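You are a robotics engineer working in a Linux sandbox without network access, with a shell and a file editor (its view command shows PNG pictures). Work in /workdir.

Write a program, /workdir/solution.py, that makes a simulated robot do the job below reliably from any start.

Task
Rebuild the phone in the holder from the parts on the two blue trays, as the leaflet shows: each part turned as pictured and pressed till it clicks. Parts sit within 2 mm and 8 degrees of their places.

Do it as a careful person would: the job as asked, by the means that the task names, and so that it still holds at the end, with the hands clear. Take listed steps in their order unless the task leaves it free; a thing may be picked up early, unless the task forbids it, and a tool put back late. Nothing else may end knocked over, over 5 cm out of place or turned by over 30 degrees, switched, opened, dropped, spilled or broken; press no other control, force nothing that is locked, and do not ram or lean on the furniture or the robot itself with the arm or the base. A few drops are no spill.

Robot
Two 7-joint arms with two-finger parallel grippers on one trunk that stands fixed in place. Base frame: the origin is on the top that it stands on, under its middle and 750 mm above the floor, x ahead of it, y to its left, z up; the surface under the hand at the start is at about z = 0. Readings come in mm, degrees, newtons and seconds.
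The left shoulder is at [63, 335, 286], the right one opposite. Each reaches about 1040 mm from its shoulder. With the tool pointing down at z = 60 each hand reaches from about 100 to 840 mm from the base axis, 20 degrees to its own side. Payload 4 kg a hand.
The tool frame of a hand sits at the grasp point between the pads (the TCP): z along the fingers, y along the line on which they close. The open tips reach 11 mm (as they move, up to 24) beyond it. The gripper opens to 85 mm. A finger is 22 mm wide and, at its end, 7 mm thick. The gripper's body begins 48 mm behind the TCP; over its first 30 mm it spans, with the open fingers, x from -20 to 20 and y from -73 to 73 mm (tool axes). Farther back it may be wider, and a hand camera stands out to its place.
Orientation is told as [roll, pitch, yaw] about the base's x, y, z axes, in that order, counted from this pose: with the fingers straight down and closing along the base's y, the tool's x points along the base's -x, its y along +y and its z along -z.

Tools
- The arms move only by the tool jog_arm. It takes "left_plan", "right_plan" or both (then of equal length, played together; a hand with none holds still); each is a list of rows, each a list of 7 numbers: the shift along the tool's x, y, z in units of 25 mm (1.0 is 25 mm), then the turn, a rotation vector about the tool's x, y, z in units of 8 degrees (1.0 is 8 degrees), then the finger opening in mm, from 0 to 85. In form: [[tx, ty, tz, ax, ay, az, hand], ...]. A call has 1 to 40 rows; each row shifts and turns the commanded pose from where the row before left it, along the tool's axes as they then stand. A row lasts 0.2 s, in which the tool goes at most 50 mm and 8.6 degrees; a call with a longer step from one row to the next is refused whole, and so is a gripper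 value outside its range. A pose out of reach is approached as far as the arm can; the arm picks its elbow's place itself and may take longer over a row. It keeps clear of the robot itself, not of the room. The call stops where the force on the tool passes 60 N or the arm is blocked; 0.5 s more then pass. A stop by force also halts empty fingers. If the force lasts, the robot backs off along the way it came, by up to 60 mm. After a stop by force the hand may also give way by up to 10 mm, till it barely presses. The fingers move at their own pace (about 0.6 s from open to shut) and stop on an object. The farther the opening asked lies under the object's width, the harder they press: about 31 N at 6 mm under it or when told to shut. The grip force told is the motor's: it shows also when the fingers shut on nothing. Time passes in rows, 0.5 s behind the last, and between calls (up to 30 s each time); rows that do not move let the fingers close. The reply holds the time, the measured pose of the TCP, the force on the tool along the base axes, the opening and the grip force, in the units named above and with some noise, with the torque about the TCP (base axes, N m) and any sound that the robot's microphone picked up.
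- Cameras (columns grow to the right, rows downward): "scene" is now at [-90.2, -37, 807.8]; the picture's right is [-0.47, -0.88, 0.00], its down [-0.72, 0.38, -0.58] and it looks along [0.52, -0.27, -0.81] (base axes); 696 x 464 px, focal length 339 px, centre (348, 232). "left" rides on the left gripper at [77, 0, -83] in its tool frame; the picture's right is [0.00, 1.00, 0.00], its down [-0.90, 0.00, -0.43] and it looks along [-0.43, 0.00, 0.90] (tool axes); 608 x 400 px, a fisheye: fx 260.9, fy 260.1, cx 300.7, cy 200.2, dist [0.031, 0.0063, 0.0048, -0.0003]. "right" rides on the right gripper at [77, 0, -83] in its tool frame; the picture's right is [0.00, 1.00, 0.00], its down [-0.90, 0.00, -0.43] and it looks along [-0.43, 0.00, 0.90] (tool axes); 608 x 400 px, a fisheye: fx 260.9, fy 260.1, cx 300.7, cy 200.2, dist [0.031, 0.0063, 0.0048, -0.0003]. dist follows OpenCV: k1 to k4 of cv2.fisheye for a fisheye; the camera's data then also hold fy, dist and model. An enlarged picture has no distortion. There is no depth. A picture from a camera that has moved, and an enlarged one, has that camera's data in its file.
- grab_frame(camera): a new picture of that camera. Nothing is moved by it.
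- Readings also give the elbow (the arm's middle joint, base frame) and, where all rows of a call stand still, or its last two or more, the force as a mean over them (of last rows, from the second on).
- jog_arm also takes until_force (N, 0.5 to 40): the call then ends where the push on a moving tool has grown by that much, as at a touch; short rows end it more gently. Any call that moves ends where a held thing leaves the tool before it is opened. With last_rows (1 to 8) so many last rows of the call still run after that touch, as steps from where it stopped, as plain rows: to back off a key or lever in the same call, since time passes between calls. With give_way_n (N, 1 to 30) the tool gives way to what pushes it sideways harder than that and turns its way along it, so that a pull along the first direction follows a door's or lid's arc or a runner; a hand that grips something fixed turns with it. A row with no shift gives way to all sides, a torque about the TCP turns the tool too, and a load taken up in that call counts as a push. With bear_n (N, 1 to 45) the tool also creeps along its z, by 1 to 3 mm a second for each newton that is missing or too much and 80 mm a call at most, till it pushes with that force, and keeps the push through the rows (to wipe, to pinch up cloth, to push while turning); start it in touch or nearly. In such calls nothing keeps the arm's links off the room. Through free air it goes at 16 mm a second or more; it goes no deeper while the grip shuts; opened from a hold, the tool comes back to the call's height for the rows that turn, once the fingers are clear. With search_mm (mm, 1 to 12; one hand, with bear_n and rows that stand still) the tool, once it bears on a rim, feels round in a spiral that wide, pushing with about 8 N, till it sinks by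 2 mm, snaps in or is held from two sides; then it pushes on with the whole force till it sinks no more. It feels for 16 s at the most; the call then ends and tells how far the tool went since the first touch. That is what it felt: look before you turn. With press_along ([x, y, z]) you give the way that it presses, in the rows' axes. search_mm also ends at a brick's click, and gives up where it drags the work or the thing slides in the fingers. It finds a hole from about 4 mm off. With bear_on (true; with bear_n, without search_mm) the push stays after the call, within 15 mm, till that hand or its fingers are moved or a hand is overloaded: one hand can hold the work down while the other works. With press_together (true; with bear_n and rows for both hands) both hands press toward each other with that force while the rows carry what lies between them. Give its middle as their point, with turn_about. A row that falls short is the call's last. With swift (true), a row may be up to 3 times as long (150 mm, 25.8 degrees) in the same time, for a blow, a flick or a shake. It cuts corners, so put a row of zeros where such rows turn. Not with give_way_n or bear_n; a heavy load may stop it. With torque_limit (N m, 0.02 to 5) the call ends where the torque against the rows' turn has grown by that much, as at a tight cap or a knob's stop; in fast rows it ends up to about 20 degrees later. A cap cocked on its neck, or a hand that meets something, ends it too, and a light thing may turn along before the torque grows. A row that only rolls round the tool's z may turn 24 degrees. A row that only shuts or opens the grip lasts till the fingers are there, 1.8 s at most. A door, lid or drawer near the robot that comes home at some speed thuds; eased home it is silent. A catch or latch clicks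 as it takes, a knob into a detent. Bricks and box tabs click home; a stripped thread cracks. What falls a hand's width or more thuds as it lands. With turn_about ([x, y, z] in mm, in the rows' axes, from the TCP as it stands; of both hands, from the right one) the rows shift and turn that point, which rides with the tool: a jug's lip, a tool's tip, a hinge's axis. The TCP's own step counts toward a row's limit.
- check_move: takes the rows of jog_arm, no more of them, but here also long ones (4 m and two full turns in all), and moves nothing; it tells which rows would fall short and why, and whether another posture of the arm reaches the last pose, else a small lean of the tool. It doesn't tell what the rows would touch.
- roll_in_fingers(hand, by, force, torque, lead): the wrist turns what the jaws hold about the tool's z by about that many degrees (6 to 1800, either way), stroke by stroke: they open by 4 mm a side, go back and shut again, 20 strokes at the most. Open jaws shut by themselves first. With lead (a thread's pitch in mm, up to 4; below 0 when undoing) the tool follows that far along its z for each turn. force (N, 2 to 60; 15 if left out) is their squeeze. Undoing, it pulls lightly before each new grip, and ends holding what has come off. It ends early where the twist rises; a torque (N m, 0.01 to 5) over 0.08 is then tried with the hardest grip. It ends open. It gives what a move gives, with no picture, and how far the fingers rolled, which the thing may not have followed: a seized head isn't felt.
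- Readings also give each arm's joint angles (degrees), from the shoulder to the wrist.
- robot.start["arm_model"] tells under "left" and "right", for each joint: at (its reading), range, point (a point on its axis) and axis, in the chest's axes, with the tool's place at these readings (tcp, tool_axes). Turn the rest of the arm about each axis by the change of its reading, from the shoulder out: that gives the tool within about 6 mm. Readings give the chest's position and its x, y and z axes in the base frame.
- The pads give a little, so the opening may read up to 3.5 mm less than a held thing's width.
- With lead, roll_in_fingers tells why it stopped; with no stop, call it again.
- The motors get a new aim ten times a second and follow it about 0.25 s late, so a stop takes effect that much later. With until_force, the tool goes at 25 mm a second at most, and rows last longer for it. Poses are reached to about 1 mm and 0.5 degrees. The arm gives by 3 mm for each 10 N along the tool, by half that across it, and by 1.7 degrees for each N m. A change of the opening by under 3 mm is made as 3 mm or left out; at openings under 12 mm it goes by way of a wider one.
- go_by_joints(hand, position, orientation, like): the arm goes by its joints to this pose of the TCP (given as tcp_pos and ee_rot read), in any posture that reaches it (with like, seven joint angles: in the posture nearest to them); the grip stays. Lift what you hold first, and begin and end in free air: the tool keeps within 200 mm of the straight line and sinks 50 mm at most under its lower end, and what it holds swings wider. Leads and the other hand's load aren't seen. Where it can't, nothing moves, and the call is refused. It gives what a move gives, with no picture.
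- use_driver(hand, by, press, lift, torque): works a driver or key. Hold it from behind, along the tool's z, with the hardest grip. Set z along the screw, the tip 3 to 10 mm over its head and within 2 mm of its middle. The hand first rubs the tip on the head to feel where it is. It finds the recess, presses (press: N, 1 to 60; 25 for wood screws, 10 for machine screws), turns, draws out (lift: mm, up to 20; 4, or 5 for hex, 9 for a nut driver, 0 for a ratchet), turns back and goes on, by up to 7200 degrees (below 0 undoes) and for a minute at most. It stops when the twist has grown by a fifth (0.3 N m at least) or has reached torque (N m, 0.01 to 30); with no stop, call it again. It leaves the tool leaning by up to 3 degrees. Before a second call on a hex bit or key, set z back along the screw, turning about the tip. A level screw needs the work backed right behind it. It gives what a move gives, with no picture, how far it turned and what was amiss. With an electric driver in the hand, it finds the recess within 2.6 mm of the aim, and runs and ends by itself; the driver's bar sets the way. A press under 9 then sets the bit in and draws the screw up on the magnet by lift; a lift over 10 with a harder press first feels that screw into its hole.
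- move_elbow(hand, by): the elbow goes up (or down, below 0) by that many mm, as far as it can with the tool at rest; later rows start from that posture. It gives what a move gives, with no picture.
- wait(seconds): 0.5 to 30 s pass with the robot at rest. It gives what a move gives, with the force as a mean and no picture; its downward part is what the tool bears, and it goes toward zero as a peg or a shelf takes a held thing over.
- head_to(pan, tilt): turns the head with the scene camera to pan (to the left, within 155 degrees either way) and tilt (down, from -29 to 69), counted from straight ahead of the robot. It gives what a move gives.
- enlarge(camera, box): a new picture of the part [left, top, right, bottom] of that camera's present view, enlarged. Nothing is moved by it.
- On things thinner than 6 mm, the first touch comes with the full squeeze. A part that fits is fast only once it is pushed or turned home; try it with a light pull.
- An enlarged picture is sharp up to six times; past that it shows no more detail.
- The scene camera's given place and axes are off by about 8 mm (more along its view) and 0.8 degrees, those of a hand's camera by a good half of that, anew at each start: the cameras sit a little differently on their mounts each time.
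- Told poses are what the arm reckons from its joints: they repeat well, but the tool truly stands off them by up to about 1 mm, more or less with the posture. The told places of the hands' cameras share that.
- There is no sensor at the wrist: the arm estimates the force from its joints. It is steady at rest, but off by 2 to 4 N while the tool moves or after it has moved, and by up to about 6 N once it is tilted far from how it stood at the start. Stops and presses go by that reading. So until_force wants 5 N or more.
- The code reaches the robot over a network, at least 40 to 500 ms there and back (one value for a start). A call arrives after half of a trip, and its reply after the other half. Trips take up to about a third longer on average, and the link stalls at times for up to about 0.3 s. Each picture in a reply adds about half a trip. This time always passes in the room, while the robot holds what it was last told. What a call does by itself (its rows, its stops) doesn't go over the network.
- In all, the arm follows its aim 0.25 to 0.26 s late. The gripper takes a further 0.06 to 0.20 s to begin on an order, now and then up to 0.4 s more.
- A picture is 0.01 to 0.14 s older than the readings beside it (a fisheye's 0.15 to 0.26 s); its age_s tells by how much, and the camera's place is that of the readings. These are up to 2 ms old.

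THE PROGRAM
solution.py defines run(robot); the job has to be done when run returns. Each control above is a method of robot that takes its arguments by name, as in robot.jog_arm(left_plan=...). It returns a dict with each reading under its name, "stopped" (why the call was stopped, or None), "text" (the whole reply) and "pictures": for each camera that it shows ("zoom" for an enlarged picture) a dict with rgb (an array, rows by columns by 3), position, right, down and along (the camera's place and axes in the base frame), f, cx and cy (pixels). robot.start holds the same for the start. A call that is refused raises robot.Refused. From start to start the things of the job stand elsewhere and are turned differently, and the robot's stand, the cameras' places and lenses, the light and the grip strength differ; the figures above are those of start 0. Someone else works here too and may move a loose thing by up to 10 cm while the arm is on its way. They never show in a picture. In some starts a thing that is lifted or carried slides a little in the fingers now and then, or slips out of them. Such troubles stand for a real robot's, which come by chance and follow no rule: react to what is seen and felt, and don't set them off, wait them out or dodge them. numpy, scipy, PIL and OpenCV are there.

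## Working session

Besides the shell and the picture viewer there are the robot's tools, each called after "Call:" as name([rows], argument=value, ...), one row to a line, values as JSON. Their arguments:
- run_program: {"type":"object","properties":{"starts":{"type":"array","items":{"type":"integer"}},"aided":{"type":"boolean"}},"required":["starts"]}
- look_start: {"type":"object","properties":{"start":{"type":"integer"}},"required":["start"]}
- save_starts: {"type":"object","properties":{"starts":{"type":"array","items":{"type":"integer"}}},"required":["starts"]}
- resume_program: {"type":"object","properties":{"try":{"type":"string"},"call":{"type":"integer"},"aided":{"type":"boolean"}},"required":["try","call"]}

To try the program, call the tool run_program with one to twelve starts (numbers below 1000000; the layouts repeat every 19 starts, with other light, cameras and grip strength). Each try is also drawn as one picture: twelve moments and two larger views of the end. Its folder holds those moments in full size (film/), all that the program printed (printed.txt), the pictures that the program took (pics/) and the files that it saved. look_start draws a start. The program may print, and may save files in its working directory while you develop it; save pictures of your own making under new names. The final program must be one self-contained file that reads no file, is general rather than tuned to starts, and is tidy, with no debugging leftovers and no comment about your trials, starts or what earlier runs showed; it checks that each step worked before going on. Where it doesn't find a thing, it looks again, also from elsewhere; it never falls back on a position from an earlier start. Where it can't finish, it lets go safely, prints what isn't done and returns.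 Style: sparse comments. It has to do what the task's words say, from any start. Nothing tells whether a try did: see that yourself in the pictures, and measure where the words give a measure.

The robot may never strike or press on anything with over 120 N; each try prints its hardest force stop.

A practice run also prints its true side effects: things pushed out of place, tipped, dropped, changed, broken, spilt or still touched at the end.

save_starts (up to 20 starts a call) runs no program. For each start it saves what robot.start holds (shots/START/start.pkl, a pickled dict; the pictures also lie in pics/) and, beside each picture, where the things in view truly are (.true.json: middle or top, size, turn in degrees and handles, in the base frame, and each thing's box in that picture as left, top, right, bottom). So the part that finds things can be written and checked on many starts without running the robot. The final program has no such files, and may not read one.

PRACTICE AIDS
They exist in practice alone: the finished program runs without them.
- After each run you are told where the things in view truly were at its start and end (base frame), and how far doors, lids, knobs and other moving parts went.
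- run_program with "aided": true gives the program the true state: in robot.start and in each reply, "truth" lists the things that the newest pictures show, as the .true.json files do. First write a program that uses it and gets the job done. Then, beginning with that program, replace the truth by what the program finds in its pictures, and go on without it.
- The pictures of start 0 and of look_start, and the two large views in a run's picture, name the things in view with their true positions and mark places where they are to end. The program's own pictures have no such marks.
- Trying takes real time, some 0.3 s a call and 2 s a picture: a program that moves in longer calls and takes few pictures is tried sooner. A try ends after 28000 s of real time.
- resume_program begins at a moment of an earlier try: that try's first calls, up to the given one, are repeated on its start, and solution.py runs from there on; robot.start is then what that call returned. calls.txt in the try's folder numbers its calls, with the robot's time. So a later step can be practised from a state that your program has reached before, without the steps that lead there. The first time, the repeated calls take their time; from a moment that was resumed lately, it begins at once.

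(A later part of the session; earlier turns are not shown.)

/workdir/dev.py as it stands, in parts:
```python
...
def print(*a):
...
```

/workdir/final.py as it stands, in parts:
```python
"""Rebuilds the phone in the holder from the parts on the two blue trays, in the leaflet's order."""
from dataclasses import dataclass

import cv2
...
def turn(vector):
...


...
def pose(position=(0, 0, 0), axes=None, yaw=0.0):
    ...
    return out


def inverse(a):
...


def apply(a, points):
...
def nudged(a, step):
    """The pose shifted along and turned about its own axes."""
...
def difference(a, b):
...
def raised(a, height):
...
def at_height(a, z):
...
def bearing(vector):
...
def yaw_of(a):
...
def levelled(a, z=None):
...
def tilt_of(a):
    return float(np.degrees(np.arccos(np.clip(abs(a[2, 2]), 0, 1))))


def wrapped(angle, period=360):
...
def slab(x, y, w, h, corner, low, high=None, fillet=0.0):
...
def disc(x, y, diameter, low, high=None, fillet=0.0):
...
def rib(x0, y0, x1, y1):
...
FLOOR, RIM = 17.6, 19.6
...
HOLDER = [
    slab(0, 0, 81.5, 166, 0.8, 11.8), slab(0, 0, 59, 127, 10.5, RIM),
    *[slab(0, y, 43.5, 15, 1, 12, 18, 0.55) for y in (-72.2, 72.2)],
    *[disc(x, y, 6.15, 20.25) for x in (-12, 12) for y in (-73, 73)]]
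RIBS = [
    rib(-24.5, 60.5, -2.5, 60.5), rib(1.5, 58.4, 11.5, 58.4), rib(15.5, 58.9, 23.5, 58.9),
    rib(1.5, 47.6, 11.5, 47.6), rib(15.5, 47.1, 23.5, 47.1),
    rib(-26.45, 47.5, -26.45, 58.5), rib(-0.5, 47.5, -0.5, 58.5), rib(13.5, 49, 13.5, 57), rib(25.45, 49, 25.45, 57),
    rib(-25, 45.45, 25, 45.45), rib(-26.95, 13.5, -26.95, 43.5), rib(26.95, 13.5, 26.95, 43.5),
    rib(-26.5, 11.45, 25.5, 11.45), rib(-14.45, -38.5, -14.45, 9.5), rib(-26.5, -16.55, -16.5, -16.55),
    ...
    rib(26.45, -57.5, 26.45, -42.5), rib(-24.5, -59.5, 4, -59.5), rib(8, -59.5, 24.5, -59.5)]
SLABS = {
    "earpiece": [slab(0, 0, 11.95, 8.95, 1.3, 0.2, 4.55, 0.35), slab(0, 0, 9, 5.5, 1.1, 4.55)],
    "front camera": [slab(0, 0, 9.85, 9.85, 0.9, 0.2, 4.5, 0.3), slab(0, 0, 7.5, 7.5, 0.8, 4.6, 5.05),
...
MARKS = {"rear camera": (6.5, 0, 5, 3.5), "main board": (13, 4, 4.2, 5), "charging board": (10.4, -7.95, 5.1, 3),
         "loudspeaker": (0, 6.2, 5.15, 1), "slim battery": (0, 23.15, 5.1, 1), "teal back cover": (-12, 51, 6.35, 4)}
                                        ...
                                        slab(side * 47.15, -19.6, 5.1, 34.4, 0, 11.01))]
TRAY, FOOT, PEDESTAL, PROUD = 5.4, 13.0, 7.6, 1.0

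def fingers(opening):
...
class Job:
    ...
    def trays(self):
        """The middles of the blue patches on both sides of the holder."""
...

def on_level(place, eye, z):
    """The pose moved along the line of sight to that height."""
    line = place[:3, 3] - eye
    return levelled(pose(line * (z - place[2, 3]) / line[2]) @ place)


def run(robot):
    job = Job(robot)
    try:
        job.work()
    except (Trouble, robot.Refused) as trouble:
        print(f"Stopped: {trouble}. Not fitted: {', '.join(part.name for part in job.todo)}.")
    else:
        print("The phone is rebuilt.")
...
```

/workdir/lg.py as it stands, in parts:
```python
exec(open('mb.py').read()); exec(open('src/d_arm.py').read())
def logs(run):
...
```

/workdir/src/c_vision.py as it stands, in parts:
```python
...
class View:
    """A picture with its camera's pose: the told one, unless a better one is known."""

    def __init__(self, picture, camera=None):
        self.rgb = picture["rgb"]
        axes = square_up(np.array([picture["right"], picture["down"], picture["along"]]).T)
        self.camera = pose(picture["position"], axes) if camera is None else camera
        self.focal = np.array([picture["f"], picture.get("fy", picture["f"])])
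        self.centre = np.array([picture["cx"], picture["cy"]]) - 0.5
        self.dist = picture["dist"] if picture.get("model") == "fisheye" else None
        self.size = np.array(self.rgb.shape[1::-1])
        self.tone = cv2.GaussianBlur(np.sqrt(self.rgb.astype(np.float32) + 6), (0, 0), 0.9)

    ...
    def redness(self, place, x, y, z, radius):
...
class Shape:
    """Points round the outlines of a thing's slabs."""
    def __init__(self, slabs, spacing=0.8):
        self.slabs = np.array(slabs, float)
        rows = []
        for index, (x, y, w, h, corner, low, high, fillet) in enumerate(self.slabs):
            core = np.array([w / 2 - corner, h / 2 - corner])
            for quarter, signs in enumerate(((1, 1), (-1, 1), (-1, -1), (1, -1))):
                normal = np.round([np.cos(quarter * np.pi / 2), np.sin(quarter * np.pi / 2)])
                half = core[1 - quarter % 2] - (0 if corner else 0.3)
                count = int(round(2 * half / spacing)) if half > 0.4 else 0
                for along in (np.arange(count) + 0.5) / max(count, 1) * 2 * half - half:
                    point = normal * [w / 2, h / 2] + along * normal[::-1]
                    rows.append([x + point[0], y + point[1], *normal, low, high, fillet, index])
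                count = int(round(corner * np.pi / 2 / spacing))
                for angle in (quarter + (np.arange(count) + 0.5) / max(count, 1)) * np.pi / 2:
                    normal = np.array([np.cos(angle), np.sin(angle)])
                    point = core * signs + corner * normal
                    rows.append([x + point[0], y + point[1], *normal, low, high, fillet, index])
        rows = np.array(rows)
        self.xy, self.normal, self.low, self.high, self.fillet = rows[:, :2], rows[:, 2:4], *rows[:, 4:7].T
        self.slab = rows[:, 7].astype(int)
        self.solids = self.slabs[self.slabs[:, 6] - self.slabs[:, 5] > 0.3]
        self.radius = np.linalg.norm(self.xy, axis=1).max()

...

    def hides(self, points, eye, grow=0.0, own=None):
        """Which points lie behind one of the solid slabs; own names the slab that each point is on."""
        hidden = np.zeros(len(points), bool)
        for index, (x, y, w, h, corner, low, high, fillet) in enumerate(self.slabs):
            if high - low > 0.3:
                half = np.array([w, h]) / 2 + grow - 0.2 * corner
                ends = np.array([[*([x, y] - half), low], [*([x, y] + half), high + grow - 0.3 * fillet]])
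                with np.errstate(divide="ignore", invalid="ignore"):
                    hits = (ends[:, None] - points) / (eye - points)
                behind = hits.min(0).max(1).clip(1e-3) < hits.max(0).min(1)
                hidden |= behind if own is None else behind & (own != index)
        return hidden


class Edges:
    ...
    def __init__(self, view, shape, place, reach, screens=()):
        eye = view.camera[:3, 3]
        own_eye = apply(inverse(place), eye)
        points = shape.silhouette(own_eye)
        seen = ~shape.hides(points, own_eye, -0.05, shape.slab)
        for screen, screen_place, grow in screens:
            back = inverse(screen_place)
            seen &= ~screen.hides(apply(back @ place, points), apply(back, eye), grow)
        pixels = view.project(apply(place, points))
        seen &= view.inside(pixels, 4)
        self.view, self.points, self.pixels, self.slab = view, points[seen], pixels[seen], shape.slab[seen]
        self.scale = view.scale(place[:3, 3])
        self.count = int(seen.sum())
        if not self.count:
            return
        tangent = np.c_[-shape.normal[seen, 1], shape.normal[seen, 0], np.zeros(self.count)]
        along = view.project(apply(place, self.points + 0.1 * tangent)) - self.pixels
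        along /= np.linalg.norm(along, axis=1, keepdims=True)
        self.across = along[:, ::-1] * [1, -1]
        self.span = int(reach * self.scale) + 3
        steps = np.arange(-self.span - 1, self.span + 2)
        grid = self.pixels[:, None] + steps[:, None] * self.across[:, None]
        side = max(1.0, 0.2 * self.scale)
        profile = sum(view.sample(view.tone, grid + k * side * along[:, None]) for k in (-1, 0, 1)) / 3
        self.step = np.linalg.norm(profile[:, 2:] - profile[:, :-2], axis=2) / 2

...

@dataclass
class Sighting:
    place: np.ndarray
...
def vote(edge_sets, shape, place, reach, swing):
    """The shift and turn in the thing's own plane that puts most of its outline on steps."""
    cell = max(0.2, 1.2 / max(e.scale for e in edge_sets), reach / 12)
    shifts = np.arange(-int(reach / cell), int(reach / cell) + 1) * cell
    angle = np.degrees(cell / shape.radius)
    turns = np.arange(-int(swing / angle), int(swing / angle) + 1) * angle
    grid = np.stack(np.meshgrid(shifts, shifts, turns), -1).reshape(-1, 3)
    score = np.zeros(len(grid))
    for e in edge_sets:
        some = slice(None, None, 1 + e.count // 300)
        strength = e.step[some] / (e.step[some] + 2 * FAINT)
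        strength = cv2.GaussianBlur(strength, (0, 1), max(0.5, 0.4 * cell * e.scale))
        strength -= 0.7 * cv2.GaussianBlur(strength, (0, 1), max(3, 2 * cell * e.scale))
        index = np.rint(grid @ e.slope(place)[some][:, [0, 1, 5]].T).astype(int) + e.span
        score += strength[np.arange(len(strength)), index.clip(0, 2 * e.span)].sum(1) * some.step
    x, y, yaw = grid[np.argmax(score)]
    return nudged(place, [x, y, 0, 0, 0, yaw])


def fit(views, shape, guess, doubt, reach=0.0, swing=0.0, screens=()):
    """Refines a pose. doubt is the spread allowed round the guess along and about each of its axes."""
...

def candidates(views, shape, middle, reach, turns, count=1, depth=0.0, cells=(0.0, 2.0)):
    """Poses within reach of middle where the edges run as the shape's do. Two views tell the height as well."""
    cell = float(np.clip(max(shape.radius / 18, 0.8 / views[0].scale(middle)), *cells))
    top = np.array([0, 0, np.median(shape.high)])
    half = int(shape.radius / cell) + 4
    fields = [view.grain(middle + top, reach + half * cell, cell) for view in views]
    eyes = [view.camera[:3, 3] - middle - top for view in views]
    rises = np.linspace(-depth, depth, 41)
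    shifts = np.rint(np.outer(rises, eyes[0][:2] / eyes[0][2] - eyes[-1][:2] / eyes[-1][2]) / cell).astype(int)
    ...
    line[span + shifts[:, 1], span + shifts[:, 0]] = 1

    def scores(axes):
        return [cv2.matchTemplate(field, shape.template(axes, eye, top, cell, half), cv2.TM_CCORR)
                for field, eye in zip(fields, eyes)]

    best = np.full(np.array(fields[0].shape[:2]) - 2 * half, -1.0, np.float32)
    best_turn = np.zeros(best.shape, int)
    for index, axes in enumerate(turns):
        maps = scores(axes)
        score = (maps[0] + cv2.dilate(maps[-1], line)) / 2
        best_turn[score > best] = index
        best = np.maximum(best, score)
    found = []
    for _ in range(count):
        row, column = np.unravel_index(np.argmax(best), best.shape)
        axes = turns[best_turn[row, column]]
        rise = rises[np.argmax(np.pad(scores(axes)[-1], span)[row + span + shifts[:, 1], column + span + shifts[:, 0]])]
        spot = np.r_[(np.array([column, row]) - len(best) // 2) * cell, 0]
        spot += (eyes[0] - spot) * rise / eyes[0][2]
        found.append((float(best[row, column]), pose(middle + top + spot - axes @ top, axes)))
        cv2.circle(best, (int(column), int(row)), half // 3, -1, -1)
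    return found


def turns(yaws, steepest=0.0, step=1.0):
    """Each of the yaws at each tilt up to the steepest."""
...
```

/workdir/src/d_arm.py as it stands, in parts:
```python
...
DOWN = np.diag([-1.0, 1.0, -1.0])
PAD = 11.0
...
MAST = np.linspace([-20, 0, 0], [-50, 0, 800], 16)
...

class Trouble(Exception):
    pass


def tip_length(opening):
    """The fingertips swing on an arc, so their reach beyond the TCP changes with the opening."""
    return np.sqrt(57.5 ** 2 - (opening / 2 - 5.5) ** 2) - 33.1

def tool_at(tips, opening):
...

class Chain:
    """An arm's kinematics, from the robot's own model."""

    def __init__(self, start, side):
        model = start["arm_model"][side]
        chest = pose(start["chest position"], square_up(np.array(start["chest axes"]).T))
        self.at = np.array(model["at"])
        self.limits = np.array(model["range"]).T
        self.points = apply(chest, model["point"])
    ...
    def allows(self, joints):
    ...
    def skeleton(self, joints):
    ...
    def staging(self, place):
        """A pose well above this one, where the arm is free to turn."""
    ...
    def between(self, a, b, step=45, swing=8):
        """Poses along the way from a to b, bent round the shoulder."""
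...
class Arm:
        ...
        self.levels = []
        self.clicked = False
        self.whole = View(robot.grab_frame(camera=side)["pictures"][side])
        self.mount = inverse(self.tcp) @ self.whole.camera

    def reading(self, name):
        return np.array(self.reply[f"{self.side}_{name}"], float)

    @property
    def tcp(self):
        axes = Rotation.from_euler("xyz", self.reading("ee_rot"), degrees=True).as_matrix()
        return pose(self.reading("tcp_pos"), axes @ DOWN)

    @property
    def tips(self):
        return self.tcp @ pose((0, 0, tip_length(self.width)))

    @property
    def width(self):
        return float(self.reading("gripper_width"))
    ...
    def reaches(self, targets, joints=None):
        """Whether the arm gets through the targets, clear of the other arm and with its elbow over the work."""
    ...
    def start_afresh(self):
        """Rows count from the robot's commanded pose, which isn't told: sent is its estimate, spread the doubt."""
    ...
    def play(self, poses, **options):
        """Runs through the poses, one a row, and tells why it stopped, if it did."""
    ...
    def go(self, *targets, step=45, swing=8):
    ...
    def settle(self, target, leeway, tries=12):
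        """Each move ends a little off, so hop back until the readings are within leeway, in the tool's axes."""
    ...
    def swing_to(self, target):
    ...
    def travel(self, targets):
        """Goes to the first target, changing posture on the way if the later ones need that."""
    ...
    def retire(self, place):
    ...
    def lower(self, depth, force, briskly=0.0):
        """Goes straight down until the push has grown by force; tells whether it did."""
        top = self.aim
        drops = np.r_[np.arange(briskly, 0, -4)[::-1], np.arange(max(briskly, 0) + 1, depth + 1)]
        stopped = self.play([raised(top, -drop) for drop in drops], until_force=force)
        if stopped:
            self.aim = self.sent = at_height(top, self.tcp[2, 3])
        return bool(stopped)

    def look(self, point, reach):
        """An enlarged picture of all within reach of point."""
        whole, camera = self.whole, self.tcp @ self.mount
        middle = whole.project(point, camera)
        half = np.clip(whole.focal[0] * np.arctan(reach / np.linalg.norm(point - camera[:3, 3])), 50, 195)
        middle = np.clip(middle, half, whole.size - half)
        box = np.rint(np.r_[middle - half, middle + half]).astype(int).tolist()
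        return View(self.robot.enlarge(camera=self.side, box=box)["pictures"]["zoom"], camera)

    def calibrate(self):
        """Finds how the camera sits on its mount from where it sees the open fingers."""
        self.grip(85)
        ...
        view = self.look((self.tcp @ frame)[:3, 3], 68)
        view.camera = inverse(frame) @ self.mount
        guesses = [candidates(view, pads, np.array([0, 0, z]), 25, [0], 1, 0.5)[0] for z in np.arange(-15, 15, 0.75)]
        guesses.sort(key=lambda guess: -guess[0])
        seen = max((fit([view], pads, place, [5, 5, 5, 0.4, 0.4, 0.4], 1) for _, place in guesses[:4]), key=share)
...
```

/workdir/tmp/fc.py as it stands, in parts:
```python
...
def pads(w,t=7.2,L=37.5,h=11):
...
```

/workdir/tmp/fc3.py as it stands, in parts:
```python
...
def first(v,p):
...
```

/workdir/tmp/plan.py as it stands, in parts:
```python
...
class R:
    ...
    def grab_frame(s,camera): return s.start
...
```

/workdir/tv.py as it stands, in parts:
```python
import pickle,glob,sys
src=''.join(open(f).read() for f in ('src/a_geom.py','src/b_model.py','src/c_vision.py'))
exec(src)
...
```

```bash
cd /workdir
python - <<'P'
import re
# geometry
s=open('src/a_geom.py').read()
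s=s.replace("from dataclasses import dataclass\n","from collections import Counter\nfrom dataclasses import dataclass\nfrom itertools import product\n")
s=s.replace("np.clip(abs(a[2, 2]), 0, 1)","np.clip(abs(a[2, 2]), 0, 1)")
s+='''

def on_level(place, eye, z):
    """The pose moved along the line of sight to that height."""
    line = place[:3, 3] - eye
    return pose(line * (z - place[2, 3]) / line[2]) @ place


def turned_like(place, like, period):
    """Of the poses that look the same, the one that is turned most like the given one."""
    apart = yaw_of(inverse(place) @ like)
    return place @ pose(yaw=apart - wrapped(apart, period) if period else apart)
'''
open('src/a_geom.py','w').write(s)

# model
s=open('src/b_model.py').read()
s=s.replace('''SLABS = {
''','''RELIEF = [
    HOLDER[0], slab(0, 0, 59, 127, 10.5, FLOOR), *HOLDER[2:], *RIBS,
    *[s for side in (-1, 1) for s in (
        rib(side * 28.9, -56, side * 28.9, 56), rib(-22, side * 62.9, 22, side * 62.9),
        slab(side * 52.5, 0, 23, 20.4, 0, 0, 5.3), disc(side * 53.7, 0, 10, 5.3, 8))]]
SLABS = {
''')
s=s.replace("TRAY, FOOT, PEDESTAL, PROUD = 5.4, 13.0, 7.6, 1.0","TRAY, FOOT, PROUD = 5.4, 13.0, 1.0")
s=s[:s.index("@dataclass\nclass Part")]+'''@dataclass(eq=False)
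class Part:
    name: str
    home: tuple     # its tray, and its pedestal's place there
    seat: tuple     # the middle of its foot in the phone
    period: int     # the turn after which it looks the same; 0 if round
    grips: tuple    # those with room in the phone: the axis along which the fingers close, the shift across
    bite: float     # the height of the fingertips over its foot
    button: tuple = (0, 0)

    def __post_init__(self):
        self.shape = Shape(SLABS[self.name], 0.5)
        self.top = float(self.shape.high.max())
        _, _, length, breadth, self.corner, under, _, _ = SLABS[self.name][0]
        self.size = np.array([length, breadth])
        self.sole = np.array([(*xy, 0) for xy in product(*[np.linspace(-1, 1, 7) * (half - 0.3 * self.corner)
                                                            for half in self.size / 2])])
        self.pedestal = slab(*self.home[1:], *0.7 * self.size, 0, TRAY, FOOT + (under if under > 2 else 0))
        self.place = None
        self.failures = Counter()

    def slabs_at(self, x, y, z):
        return [np.add(s, (x, y, 0, 0, 0, z, z, 0)) for s in SLABS[self.name]]

    def doubt(self, *spread):
        return [*spread[:5], spread[5] if self.period else 0.01]

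    def spare_grips(self):
        """Other ways to take it, for when it lies badly."""
        if self.name == "flex strip":
            return []
        grips = [(axis, shift) for axis in (0, 1) for shift in np.arange(-48, 49, 4)
                 if self.size[axis] < 70 and abs(shift) <= self.size[1 - axis] / 2 - self.corner + 6]
        return [(axis, shift) for axis, shift in grips if self.name != "charging board" or axis == 0 or shift < -6]


def parts_in_order():
    return [
        Part("earpiece", (0, 0, 58), (6.5, 53, FLOOR), 180, ((1, 0),), 1.1),
        Part("front camera", (0, 60, 58), (19.5, 53, FLOOR), 90, ((1, 4.5),), 1.3),
        Part("rear camera", (0, -62, 58), (-13.5, 53, FLOOR), 360, ((1, 0),), 1.5),
        Part("main board", (1, -80, 42), (0, 28.5, FLOOR), 360, ((0, 0),), -1.3, (-2, 0)),
        Part("shield can", (0, -62, 2), (-10, 33.5, RIM), 180, ((0, 0), (1, 0)), -1.5),
        Part("charging board", (0, 0, 2), (-10.35, -50, FLOOR), 360, ((0, 0),), -1.3, (-2, 0)),
        Part("loudspeaker", (0, 60, 2), (16.15, -50, FLOOR), 360, ((1, 1.5),), 1.5),
        Part("vibration motor", (0, 0, -54), (-21.5, -31, FLOOR), 0, ((0, 0),), 1.0),
        Part("sim reader", (0, -62, -54), (-21.5, -2.5, FLOOR), 180, ((0, 0),), 0.3),
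        Part("slim battery", (1, -2.5, 48), (6.5, -14.5, FLOOR), 360, ((0, 3),), 2.0),
        Part("flex strip", (1, -2.5, -42), (-4, -15, RIM), 180, ((0, 29), (0, -29)), 0.3),
        Part("port bracket", (0, 60, -54), (-10.35, -48, RIM), 180, ((0, 0),), 1.7),
        Part("board cover", (1, -80, -42), (0, 28.5, RIM), 180, ((0, 0), (1, 0)), 1.7),
        Part("teal back cover", (1, 78, 4), (0, 0, RIM), 360, ((0, 0),), 0.5)]


class Tray:
    def __init__(self, width, parts):
        self.parts = parts
        self.plate = slab(0, 0, width, 186, 8.5, 0, TRAY, 1.3)
        self.shape = Shape([self.plate] + [part.pedestal for part in parts], 1.5)
        self.place = None

    def home(self, part):
        return self.place @ pose((*part.home[1:], FOOT))

    def holds(self, part):
        return self.place is None or np.linalg.norm(difference(self.home(part), part.place)[:3]) < 4

    def laden(self):
        return Shape([self.plate] + [s for part in self.parts for s in (
            part.slabs_at(*part.home[1:], FOOT) if self.holds(part) else [part.pedestal])], 1.5)

    def move(self, place):
        riders = [part for part in self.parts if self.holds(part)]
        self.place = levelled(place, 0)
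        for part in riders:
            part.place = self.home(part)
'''
open('src/b_model.py','w').write(s)

# vision
s=open('src/c_vision.py').read()
s=s.replace("""    def __init__(self, picture, camera=None):
        self.rgb = picture["rgb"]
""","""    def __init__(self, picture, camera=None, screens=()):
        self.rgb, self.screens = picture["rgb"], screens
""")
s=s.replace("in screens:\n            back","in (*view.screens, *screens):\n            back")
s=s.replace("        self.solids = self.slabs[self.slabs[:, 6] - self.slabs[:, 5] > 0.3]\n","")
s=s.replace('''    def hides(self''','''    def height(self, points, margin):
        """The top of the highest slab within margin of each point."""
        middle, half, corner = self.slabs[:, :2], self.slabs[:, 2:4] / 2, self.slabs[:, 4]
        beyond = np.abs(points[:, None, :2] - middle) - half + corner[:, None]
        distance = np.linalg.norm(beyond.clip(0), axis=2) + beyond.max(2).clip(None, 0) - corner
        return np.where(distance < margin, self.slabs[:, 6], -np.inf).max(1)

    def hides(self''')
s+='''

def right_way_round(views, part, sightings):
    def merit(seen):
        if part.name not in MARKS:
            return seen.share
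        return seen.share + 6 * np.mean([view.redness(seen.place, *MARKS[part.name]) for view in views])
    return max(sightings, key=merit)


def recognise(views, part, spot, reach):
    """Where the part may be, however it leans, with the best fit first."""
    shape = part.shape
    steepest = min(60, np.degrees(np.arctan(14 / part.size.min())) + 14)
    rough = turns(np.arange(0, part.period or 1, 8), steepest, 14)
    slight = turns(np.arange(-6, 7, 3) if part.period else [0], 13, 4)
    found = []
    for _, place in candidates(views, shape, spot, reach, rough, 4, 12, (max(0.8, shape.radius / 13), 9)):
        ways = []
        for flip in (0, 180) if part.name in MARKS else (0,):
            near = [place[:3, :3] @ nudge @ turn([0, 0, flip]) for nudge in slight]
            _, closer = candidates(views, shape, place[:3, 3], 3 + shape.radius / 13, near, 1, 5)[0]
            ways.append(fit(views, shape, closer, part.doubt(3, 3, 3, 8, 8, 5)))
        found.append(right_way_round(views, part, ways))
    return sorted(found, key=share, reverse=True)
'''
open('src/c_vision.py','w').write(s)

# arm
s=open('src/d_arm.py').read()
s=s.replace('''class Chain:''','''def backed(tool, height):
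    """The tool moved up by that much, but not across its fingers."""
    up = np.array([0, 0, 1]) - tool[2, 1] * tool[:3, 1]
    return pose(up / up[2] * height) @ tool


class Chain:''')
s=s.replace('''    @property
    def screen(self):
        return Shape(fingers(self.width), 30), self.tips @ pose(axes=DOWN), 0.8
''','''    @property
    def gripping(self):
        return self.opening > 0 and self.reading("gripper_force") > 5
''')
s=s.replace("stopped = self.play([raised(top, -drop) for drop in drops]","stopped = self.play([backed(top, -drop) for drop in drops]")
s=s.replace("self.aim = self.sent = at_height(top, self.tcp[2, 3])","self.aim = self.sent = backed(top, self.tcp[2, 3] - top[2, 3])")
s=s.replace('"""Goes straight down until','"""Goes down until')
s=s.replace('''        return View(self.robot.enlarge(camera=self.side, box=box)["pictures"]["zoom"], camera)''','''        screen = Shape(fingers(self.width), 30), self.tips @ pose(axes=DOWN), 0.8
        return View(self.robot.enlarge(camera=self.side, box=box)["pictures"]["zoom"], camera, [screen])''')
s=s.replace('''        view.camera = inverse(frame) @ self.mount
        guesses = [candidates(view, pads, np.array([0, 0, z]), 25, [0], 1, 0.5)[0] for z in np.arange(-15, 15, 0.75)]
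''','''        view.camera, view.screens = inverse(frame) @ self.mount, ()
        guesses = [candidates([view], pads, np.array([0, 0, z]), 25, [np.eye(3)], cells=(0.5, 0.5))[0]
                   for z in np.arange(-15, 15, 0.75)]
''')
open('src/d_arm.py','w').write(s)
P
cat > src/e_job.py <<'E'
# The job

CARRY = 31.0
GAP = 3.5
NEAR = 36.0
LEANS = (0, *(way * lean for lean in (2, 4, 6, 9, 12, 15, 18, 21, 25, 32, 40) for way in (1, -1)))


@dataclass
class Grasp:
    arm: Arm
    part: Part
    axis: int
    shift: float
    flip: int
    lean: float

    def __post_init__(self):
        """A leaning hand grips with the low corners of its pads."""
        self.width = self.part.size[self.axis]
        self.axes = turn([0, 0, 90 - 90 * self.axis + self.flip]) @ DOWN @ turn([0, self.lean, 0])
        point = (self.shift, 0, self.part.bite) if self.axis else (0, self.shift, self.part.bite)
        self.tips = pose(point, self.axes) @ pose((np.clip(self.lean / 20, -1, 1) * (PAD - 3), 0, 0))
        self.direct = (self.axis, self.shift) in self.part.grips
        self.kind = self.axis, round(self.shift / 10), round(self.lean / 14)

    def on(self, place, opening=None):
        return tool_at(place @ self.tips, self.width if opening is None else opening)

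    def over(self, place):
        """From here the camera sees the place past the fingers."""
        return self.on(at_height(place, max(place[2, 3], FOOT) + 43))

    def pressing(self, place, height=0.0):
        """The shut fingers' lowest edge on the part's button."""
        edge = np.clip(self.lean / 3, -1, 1) * (PAD - 2)
        return tool_at(levelled(place) @ pose((*self.part.button, height), self.axes) @ pose((edge, 0, 0)), 0)

    def underside(self, place):
        """The hand's lowest points as it stands astride the place."""
        half = self.width / 2
        tips = product(np.linspace(-PAD, PAD, 9), np.linspace(half + 1, half + GAP + 7.2, 4), [0])
        rest = [*product((-6.5, 0, 6.5), (half + 16, half + 22.5), [-6]), *product((-15, 15), [half + 27], [-34]),
                *product((-20, 20), [half + 32], [-65]), (100, 25, -80)]
        points = np.array([*tips, *rest])
        return apply(place @ self.tips, np.vstack([points, points * [1, -1, 1]]))


class Bench:
    """What is known of where things are."""

    def __init__(self):
        self.todo, self.done = parts_in_order(), []
        self.trays = [Tray(width, [part for part in self.todo if part.home[0] == index])
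                      for index, width in enumerate((190, 250))]
        self.phone = None
        self.frame, self.relief = Shape(HOLDER + RIBS), Shape(RELIEF, 30)

    def tick_off(self):
        self.done.append(self.todo.pop(0))
        seated = [s for part in self.done for s in part.slabs_at(*part.seat)]
        self.frame, self.relief = Shape(HOLDER + RIBS + seated), Shape(RELIEF + seated, 30)

    def seat(self, part):
        return self.phone @ pose(part.seat)

    def tray(self, part):
        return self.trays[part.home[0]]

    def at_home(self, part):
        return self.tray(part).holds(part)

    def at_seat(self, part):
        off = difference(self.seat(part), turned_like(part.place, self.seat(part), part.period))
        return (np.linalg.norm(off[:2]) < 4 and off[2] < 6 and tilt_of(part.place) < 15
                and abs(np.radians(off[5])) * part.shape.radius < 2.5)

    def ground(self, points, part, margin):
        """The height of what lies under each point, leaving out the part."""
        things = [(self.relief, levelled(self.phone, 0)), *[(tray.shape, tray.place) for tray in self.trays],
                  *[(other.shape, other.place) for other in self.todo if other is not part]]
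        heights = np.zeros(len(points))
        for shape, place in things:
            local = apply(inverse(levelled(place)), points)
            if np.linalg.norm(local[:, :2], axis=1).min() < shape.radius + 5:
                heights = np.maximum(heights, place[2, 3] + shape.height(local, margin))
        return heights

    def room(self, points, part, margin):
        """How far the points can sink."""
        return (points[:, 2] - self.ground(points, part, margin)).min()

    def holds_well(self, grasp, place, margin):
        """Whether the fingers get deep enough; flat tips slip off an edge that leaning ones hold."""
        part, slant = grasp.part, np.clip((abs(grasp.lean) - 5) / 10, 0, 1)
        straight = part.size[1 - grasp.axis] / 2 - part.corner
        if not grasp.direct and abs(grasp.shift) > max(straight + 6 - 8 * slant, 0):
            return False
        return self.room(grasp.underside(place), part, margin) > -0.5 - 2.3 * slant

    def rest(self, part, place):
        """The pose as it stands on what is under it."""
        if tilt_of(place) < 2 + np.degrees(0.5 / part.shape.radius):
            place = levelled(place)
        if np.linalg.norm((self.tray(part).home(part) - place)[:3, 3]) < 4:
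            return at_height(place, FOOT)
        drop = min((self.room(apply(place, part.sole), part, margin) for margin in (-1.5, 0, 1.5)), key=abs)
        return raised(place, -drop) if abs(drop) < 2.5 else place

    def is_other(self, part, place):
        """Whether a part that is known to be there has been taken for this one."""
        others = [(other, self.seat(other)) for other in self.done]
        others += [(other, other.place) for other in self.todo if other is not part]
        return any((np.abs(difference(at, place)[:2]) < other.size / 2).all() and place[2, 3] < at[2, 3] + other.top - 2
                   and other.size.min() > 0.6 * part.size.min() for other, at in others)

    def way_out(self, part, grasps):
        """The shortest slide to where the part lies flat and the fingers have room."""
        sole = apply(part.place, part.sole)
        finger = apply(levelled(part.place), [(*xy, part.top) for xy in product((-10, 0, 10), repeat=2)])
        body = np.vstack([sole, finger])
        limit = np.maximum(body[:, 2] + 1.5, self.ground(body, part, 0.5))
        open_ways = [turn([0, 0, angle])[0] for angle in range(0, 360, 20)]
        for distance in range(4, 130, 4):
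            open_ways = [way for way in open_ways if (self.ground(body + distance * way, part, 0) <= limit).all()
                         and abs((part.place[:3, 3] + distance * way - self.phone[:3, 3])[0]) < 135]
            for way in open_ways:
                goal = pose(distance * way) @ levelled(part.place)
                under = self.ground(apply(goal, part.sole), part, 2)
                goal = at_height(goal, under.max())
                if np.ptp(under) < 1 and any(self.holds_well(grasp, goal, 4) for grasp in grasps):
                    return distance * way
        return None


class Job:
    def __init__(self, robot, bench):
        self.robot, self.bench = robot, bench
        self.arms = [Arm(robot, "left"), Arm(robot, "right")]
        self.arm = self.grasp = None

    # Getting ready

    def prepare(self):
        holder = self.spot_holder()
        self.spread(holder)
        for arm in self.arms:
            for shift in (0, 40, 80):
                arm.go(pose((shift, 0, 0)) @ arm.lookout)
                if arm.calibrate():
                    break
            else:
                raise Trouble(f"the {arm.side} camera doesn't see its fingers")
        self.find_phone(holder)
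        self.find_trays()

    def spot_holder(self):
        shape, view = Shape(HOLDER, 1.5), View(self.robot.start["pictures"]["scene"])
        for pan in (0, -35, 35, None):
            score, place = candidates([view], shape, np.array([300.0, 0, 0]), 550, turns(range(0, 180, 5)))[0]
            if score > 0.34 or pan is None:
                return place
            self.robot.head_to(pan=pan, tilt=60)
            view = View(self.robot.grab_frame(camera="scene")["pictures"]["scene"])

    def spread(self, holder):
        """Puts the hands to rest on both sides of the work, where their cameras overlook it."""
        for arm, other, aside in zip(self.arms, self.arms[::-1], (500, -330)):
            arm.lookout = pose((325, holder[1, 3] + aside, 330), turn([0, 0, 180]) @ DOWN)
            arm.rest, arm.front = pose((170, 0, 70)) @ arm.lookout, holder[0, 3] + 95
            other.neighbour = np.vstack([arm.chain.skeleton(arm.chain.posture(arm.rest)), MAST])
            arm.swing_to(arm.lookout)

    def find_phone(self, holder):
        for arm in self.arms[::-1]:
            view = arm.look(holder[:3, 3] + [0, 0, FLOOR], 120)
            _, place = candidates([view], Shape(HOLDER, 1.5), holder[:3, 3], 45, turns(range(0, 180, 3)))[0]
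            seen = max((fit([view], self.bench.frame, place @ pose(yaw=flip), [5, 5, 2, 0.3, 0.3, 3], 3, 3)
                        for flip in (0, 180)), key=share)
            if seen.share > 0.5:
                self.bench.phone = levelled(seen.place)
                return
        raise Trouble("the phone's frame isn't in the holder")

    def find_trays(self):
        """Overlooks both sides of the holder; gives the pictures with their middles."""
        phone, overviews = self.bench.phone, []
        for arm in self.arms:
            arm.retire(arm.lookout)
        for arm in self.arms:
            middle = levelled(phone, 0)[:3, 3] + [-20, 200 * arm.outward, 0]
            overviews.append((arm.look(middle, 230), middle))
        for tray in self.bench.trays:
            shape = tray.laden()
            yaws = yaw_of(phone if tray.place is None else tray.place) + np.arange(-44, 45, 2)
            _, place, view = max(((*candidates([view], shape, middle, 150, turns(yaws))[0], view)
                                  for view, middle in overviews), key=lambda found: found[0])
            seen = fit([view], shape, place, [5, 5, 1, 0.3, 0.3, 3], 3, 2)
            if seen.share > 0.5:
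                tray.move(seen.place)
            elif tray.place is None:
                raise Trouble("a blue tray isn't to be seen")
        return overviews

    # Finding a part

    def watch_phone(self, views, part, screens):
        """Finds the phone as this posture of the arm has it: along the line of sight by eye, in height by touch."""
        bench = self.bench
        level = np.mean(self.arm.levels or bench.phone[2, 3])
        seen = fit(views, bench.frame, levelled(bench.phone, level), [3, 3, 0.01, 0.01, 0.01, 1], 3.5, 0.5, screens)
        seen = fit(views, bench.frame, seen.place, [3, 3, 3, 0.4, 0.4, 1], screens=screens)
        if seen.share < 0.35:
            raise Trouble("the phone isn't seen where it was")
        seat = on_level(seen.place @ pose(part.seat), views[0].camera[:3, 3], level + part.seat[2])
        bench.phone = levelled(seat) @ inverse(pose(part.seat))

    def locate(self, part):
        """Looks at the part's pedestal or seat, if it should be there; tells whether it is."""
        bench, seated = self.bench, self.bench.at_seat(part)
        if not (self.plan_press(part) if seated else bench.at_home(part) and self.plan_fetch(part)):
            return False
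        view = self.arm.look(apply(part.place, [0, 0, part.top]), max(55, part.shape.radius + 25))
        eye, yaws = view.camera[:3, 3], np.arange(0, part.period or 1, 5)
        _, place = candidates([view], part.shape, part.place[:3, 3], 9, turns(yaws))[0]
        seen = right_way_round([view], part, [
            fit([view], part.shape, place @ pose(yaw=flip), part.doubt(5, 5, 1.5, 0.5, 0.5, 5), 2.5, 4)
            for flip in ((0, 180) if part.name in MARKS else (0,))])
        seen.place = turned_like(seen.place, part.place, part.period)
        if seated:
            self.watch_phone([view], part, [(part.shape, part.place, 1.0)])
            seen = max((fit([view], part.shape, guess, part.doubt(2, 2, 1, 4, 4, 3), 1, 0, [(bench.frame, bench.phone, -0.1)])
                        for guess in (seen.place, raised(bench.seat(part), PROUD))), key=share)
        if seen.share < 0.5:
            return False
        part.place = levelled(on_level(seen.place, eye, bench.seat(part)[2, 3] + 1.2 * PROUD if seated else FOOT))
        return bench.at_seat(part) if seated else bench.at_home(part)

    def inspect(self, part, spot):
        """Looks for the part round the spot from two sides; tells whether it is there."""
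        bench, spot = self.bench, np.r_[spot[:2], 10]
        options = []
        for arm, yaw, lean in product(self.arms, range(0, 360, 30), (0, 12, -12, 24, -24)):
            axes = turn([0, 0, yaw]) @ DOWN @ turn([0, lean, 0])
            way = [tool_at(pose(spot, axes) @ pose((-25, aside, -60)), 85) for aside in (-40, 40)]
            options.append((self.effort(arm, way[0]), arm, way))
        for _, arm, way in sorted(options, key=lambda option: option[0]):
            if self.engage(arm, way, 85):
                break
        else:
            return False
        views = [arm.look(spot, NEAR + part.shape.radius)]
        arm.go(way[1])
        views.append(arm.look(spot, NEAR + part.shape.radius))
        for seen in recognise(views, part, spot, NEAR):
            if seen.share > 0.55 and not bench.is_other(part, seen.place):
                self.watch_surroundings(views, part, seen.place)
                home = bench.tray(part).home(part)
                part.place = turned_like(bench.rest(part, seen.place), home, part.period)
                if bench.at_seat(part):
                    part.place = turned_like(part.place, bench.phone, part.period)
                return True
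        return False

    def watch_surroundings(self, views, part, place):
        """Brings the trays and the phone up to date, as far as the views show them."""
        screens = [(part.shape, place, 1.0)]
        for tray in self.bench.trays:
            seen = fit(views, tray.laden(), tray.place, [2, 2, 1, 0.2, 0.2, 0.5], 3.5, 0, screens)
            if seen.share > 0.5 and seen.count > 100:
                tray.move(seen.place)
        if np.linalg.norm((place - self.bench.phone)[:2, 3]) < 70:
            self.watch_phone(views, part, screens)

    def spots(self, part):
        """Where to look for a part that has gone astray, the likeliest places first."""
        bench, last = self.bench, part.place[:3, 3]
        if not bench.at_home(part):
            yield last
        overviews = self.find_trays()
        yield bench.tray(part).home(part)[:3, 3]
        hints = [found for view, middle in overviews for found in candidates(
            [view], part.shape, middle + [0, 0, TRAY], 210, turns(np.arange(0, part.period or 1, 6)), 8)]
        hints.sort(key=lambda hint: np.linalg.norm(hint[1][:3, 3] - last) / 1500 - hint[0])
        yield from [place[:3, 3] for _, place in hints if not bench.is_other(part, place)][:4]
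        for radius, count in ((60, 6), (115, 12)):
            yield from (last + radius * turn([0, 0, angle])[0] for angle in range(0, 360, 360 // count))

    def search(self, part):
        if not any(self.inspect(part, spot) for spot in self.spots(part)):
            raise Lost(f"the {part.name} isn't to be found")

    # Choosing a hand and a grasp

    def effort(self, arm, tool):
        return tilt_of(tool) + 4 * (arm is not self.arm) + abs(wrapped(yaw_of(tool) - yaw_of(arm.aim))) / 90

    def engage(self, arm, way, opening):
        """Brings the hand to the first pose of the way, if the arm can go all of it."""
        start = arm.chain.staging(way[0])
        posture = arm.chain.posture(start)
        if not arm.chain.allows(posture) or not arm.reaches([start] + way, posture):
            return False
        for other in self.arms:
            if other is not arm:
                other.retire(other.rest)
        self.arm = arm
        if np.linalg.norm(np.delete(difference(arm.aim, way[0]), 2)) > 25 and arm.aim[2, 3] < way[0][2, 3]:
            arm.go(at_height(arm.aim, way[0][2, 3]))
        arm.opening = min(85.0, opening)
        arm.travel(way)
        return True

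    def grasps(self, part, grips, places):
        """Each grasp on each of the places, the easiest first."""
        options = []
        for arm, (rank, grip), flip, lean in product(self.arms, enumerate(grips), (0, 180), LEANS):
            grasp = Grasp(arm, part, *grip, flip, lean)
            cost = 4 * rank if grasp.direct else 14 + 0.4 * abs(grasp.shift)
            cost += 12 * part.failures[grasp.kind]
            for place in places:
                tool = grasp.on(place)
                if tilt_of(tool) < 42:
                    spin = abs(yaw_of(inverse(place) @ self.bench.phone)) / 30
                    options.append((cost + spin + self.effort(arm, tool) + max(0, abs(lean) - tilt_of(tool)), grasp, place))
        return [option[1:] for option in sorted(options, key=lambda option: option[0])]

    def goal(self, grasp):
        """The seat; or, if the fingers would have no room there, the pedestal, to take it anew."""
        return self.bench.seat(grasp.part) if grasp.direct else self.bench.tray(grasp.part).home(grasp.part)

    def plan_fetch(self, part):
        """Brings a hand over the part that can take it and set it down; tells whether there is one."""
        grips, twists = list(part.grips), [0]
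        if not self.bench.at_home(part):
            grips += [grip for grip in part.spare_grips() if grip not in grips]
            twists = range(0, 360, part.period or 30)
        options = self.grasps(part, grips, [part.place @ pose(yaw=twist) for twist in twists])
        for margin, (grasp, place) in product((2, 0.7), options):
            if self.bench.holds_well(grasp, place, margin):
                goal = self.goal(grasp)
                start, end = (grasp.on(at_height(at, CARRY)) for at in (place, goal))
                way = [grasp.over(place), grasp.on(raised(place, -3)), start,
                       *grasp.arm.chain.between(start, end, 500, 90), grasp.on(goal), grasp.over(goal)]
                if self.engage(grasp.arm, way, grasp.width + 2 * GAP):
                    self.grasp, part.place = grasp, place
                    return True
        return False

    def plan_press(self, part):
        seat = self.bench.seat(part)
        for grasp, _ in self.grasps(part, part.grips[:1], [seat]):
            if self.engage(grasp.arm, [grasp.over(seat), grasp.pressing(seat)], grasp.width + 2 * GAP):
                self.grasp = grasp
                return True
        raise Trouble(f"neither arm reaches the {part.name}'s place")

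    # Handling a part

    def take(self, part):
        """Feels for the ground beside the part and grips it; gives its pose in the tool's frame."""
        bench, grasp, arm = self.bench, self.grasp, self.arm
        part.failures[grasp.kind] += 1
        astride, underside = grasp.on(part.place, arm.opening), grasp.underside(part.place)
        room = bench.room(underside, part, 0)
        clear = apply(part.place, part.sole + [0, 0, part.top])[:, 2].max() - underside[:, 2].min() + 4
        arm.go(backed(astride, clear + 10), backed(astride, clear))
        arm.lower(clear + max(room, 0) + 7, 6, clear + room - 4)
        stand = arm.tcp[2, 3] - astride[2, 3]
        error = stand + room if abs(stand + room) < 2.5 else 0
        if stand - error > 3.2:
            raise Trouble(f"the fingers don't get down beside the {part.name}")
        if error and bench.at_home(part):
            arm.levels.append(error)
        lift, place = max(0.0, stand - error), raised(part.place, error)
        arm.go(backed(grasp.on(place, arm.opening), lift + 3))
        view = arm.look(apply(place, [0, 0, part.top]), part.shape.radius + 12)
        seen = fit([view], part.shape, place, part.doubt(3, 3, 0.2, 0.5, 0.5, 3), 2.5, 3)
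        if seen.share < 0.4:
            raise Trouble(f"the {part.name} isn't between the fingers")
        slip = difference(place, on_level(seen.place, view.camera[:3, 3], place[2, 3]))
        place = nudged(place, slip * [1, 1, 1, 0, 0, 1])
        part.place = raised(place, -error)
        if bench.at_home(part):
            tray = bench.tray(part)
            tray.move(pose((place - tray.home(part))[:3, 3]) @ tray.place)
        arm.settle(backed(grasp.on(place), lift), (1.0, 0.4, 0.3))
        arm.grip(grasp.width - 4)
        if abs(arm.width - grasp.width) > 2 or not arm.gripping:
            raise Trouble(f"the fingers missed the {part.name}")
        part.failures[grasp.kind] -= 1
        held = inverse(arm.tcp) @ place
        held[1, 3] = 0
        return held

    def lay(self, part, held):
        """Carries the part low over the table and lets go of it at its goal."""
        grasp, arm = self.grasp, self.arm

        def tool_for(height):
            goal = raised(self.goal(grasp), height)
            axes = goal[:3, :3] @ turn([0, 0, -yaw_of(pose(axes=grasp.axes) @ held)]) @ grasp.axes
            return pose(goal[:3, 3] - axes @ held[:3, 3], axes)

        gripped = held
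        rise = CARRY - min(apply(part.place, part.sole)[:, 2].min(), CARRY - 6)
        try:
            arm.go(raised(arm.aim, rise), step=10)
            arm.go(tool_for(CARRY + 1 - self.goal(grasp)[2, 3]), step=15)
            for _ in range(2):
                view = arm.look(apply(arm.tcp @ held, [0, 0, part.top]), max(50, part.shape.radius + 22))
                seen = fit([view], part.shape, arm.tcp @ gripped, part.doubt(0.4, 0.4, 1.2, 3, 3, 2), 3, 4)
                if seen.share < 0.3:
                    raise Trouble(f"the {part.name} isn't seen in the fingers")
                held = inverse(arm.tcp) @ seen.place
                if grasp.direct:
                    self.watch_phone([view], part, [(part.shape, seen.place, 1.0)])
                arm.go(tool_for(7.5))
            for leeway in (0.55, 0.7, np.inf):
                if not arm.lower(14, 6):
                    raise Trouble(f"the {part.name} meets nothing at its place")
                miss = (arm.tcp @ held - self.goal(grasp))[:2, 3]
                if np.abs(miss).max() < leeway:
                    break
                arm.go(pose((*-miss / 2, 2.5)) @ arm.aim)
        finally:
            part.place = levelled(arm.tcp @ held)
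        arm.grip(grasp.width + 4)
        arm.go(raised(arm.aim, 15), step=5)
        part.place = raised(self.goal(grasp), PROUD if grasp.direct else 0)

    def slide(self, here, there):
        """Lays the shut fingers lightly on what is under here and draws it along."""
        arm = self.arm
        arm.lower(14, 5)
        down = raised(arm.aim, -1.4)
        arm.play([down] * 2)
        way = arm.chain.between(down, at_height(there, down[2, 3]), max(1.5, np.linalg.norm((there - here)[:2, 3]) / 12), 2)
        if arm.play(way, until_force=20):
            arm.start_afresh()

    def free(self, part):
        """Draws a part that can't be gripped to where it can."""
        grasps = [Grasp(self.arm, part, *grip, 0, lean) for grip in part.grips for lean in (15, -15)]
        shift = self.bench.way_out(part, grasps)
        if shift is None:
            raise Lost(f"the {part.name} lies where the fingers can't get at it")
        downhill = part.place[:3, 2] * [1, 1, 0]
        steep = tilt_of(part.place) > 4
        face = apply(part.place, part.sole + [0, 0, part.top])
        point = apply(part.place, [0, 0, part.top])
        if steep:
            point = (point + face[face[:, 2] < face[:, 2].min() + 0.2 * np.ptp(face[:, 2])].mean(0)) / 2
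            point = point + downhill / np.linalg.norm(downhill) * PAD
        options = []
        for arm, flip, lean in product(self.arms, (0, 180), LEANS[:13]):
            axes = turn([0, 0, bearing(downhill if steep else shift) + flip]) @ DOWN @ turn([0, lean, 0])
            here = tool_at(pose(point + [0, 0, 6], axes), 0)
            options.append((self.effort(arm, here), arm, [raised(here, 35), here, pose(shift) @ here]))
        for _, arm, way in sorted(options, key=lambda option: option[0]):
            if self.engage(arm, way, 0):
                arm.go(way[1], step=10)
                self.slide(*way[1:])
                part.place = pose(0.8 * shift) @ part.place
                return arm.go(raised(arm.aim, 25))
        raise Lost(f"neither arm reaches the {part.name}")

    def press(self, part):
        """Presses with the shut fingers, harder each time, till it clicks."""
        arm = self.arm
        here, there = (self.grasp.pressing(place, part.top + 4) for place in (part.place, self.bench.seat(part)))
        arm.grip(0)
        arm.go(raised(here, 10), here)
        if np.abs(difference(here, there) / [1, 1, np.inf, 3, 3, 3]).max() > 0.7:
            self.slide(here, there)
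        for force in (15, 24, 36):
            arm.lower(10 + force / 2, force)
            if arm.clicked:
                break
        arm.go(raised(arm.aim, 18))

    def install(self, part):
        presses = 0
        for _ in range(20):
            try:
                ready = self.locate(part)
                if not ready:
                    self.search(part)
                if self.bench.at_seat(part) and presses < 2:
                    if not ready:
                        self.plan_press(part)
                    presses += 1
                    self.press(part)
                    if any(arm.clicked for arm in self.arms):
                        return
                elif ready and not presses or self.plan_fetch(part):
                    presses = 0
                    for arm in self.arms:
                        arm.clicked = False
                    self.lay(part, self.take(part))
                elif self.bench.at_seat(part):
                    presses = 0
                else:
                    self.free(part)
            except Trouble as trouble:
                print(f"{part.name}: {trouble}; trying again")
                self.let_go()
        raise Lost(f"the {part.name} didn't click into its place")

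    def let_go(self):
        """Sets down what the hand may hold, and rises."""
        arm = self.arm
        if arm is not None and arm.aim[2, 3] < 150:
            if arm.gripping:
                arm.lower(arm.tips[2, 3] + 3, 6)
            if arm.opening > 0:
                arm.grip(arm.width + 5)
            arm.go(at_height(arm.aim, max(arm.aim[2, 3], 80)), step=10)

    def work(self):
        self.prepare()
        while self.bench.todo:
            for arm in self.arms:
                arm.clicked = False
            self.install(self.bench.todo[0])
            self.bench.tick_off()


def run(robot):
    bench = Bench()
    job = Job(robot, bench)
    try:
        job.work()
    except (Trouble, Lost, robot.Refused) as trouble:
        print(f"Stopped: {trouble}. Not fitted: {', '.join(part.name for part in bench.todo)}.")
        job.let_go()
    else:
        print("The phone is rebuilt.")
    for arm in job.arms:
        arm.retire(arm.rest)
E
python - <<'P'
s=open('/workdir/src/d_arm.py').read()
s=s.replace('''class Trouble(Exception):
    pass
''','''class Trouble(Exception):
    """A step went wrong and may be tried again."""


class Lost(Exception):
    """The job can't go on."""
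''')
open('/workdir/src/d_arm.py','w').write(s)
s=open('/workdir/src/c_vision.py').read()
s=s.replace('''    turns = np.arange(-int(swing / angle), int(swing / angle) + 1) * angle
    grid = np.stack(np.meshgrid(shifts, shifts, turns), -1)''','''    yaws = np.arange(-int(swing / angle), int(swing / angle) + 1) * angle
    grid = np.stack(np.meshgrid(shifts, shifts, yaws), -1)''')
s=s.replace("def candidates(views, shape, middle, reach, turns,","def candidates(views, shape, middle, reach, attitudes,").replace("enumerate(turns)","enumerate(attitudes)").replace("axes = turns[best_turn","axes = attitudes[best_turn")
open('/workdir/src/c_vision.py','w').write(s)
P
./build.sh; python -c "import final"; wc -l final.py
```

```text
1363 final.py
```

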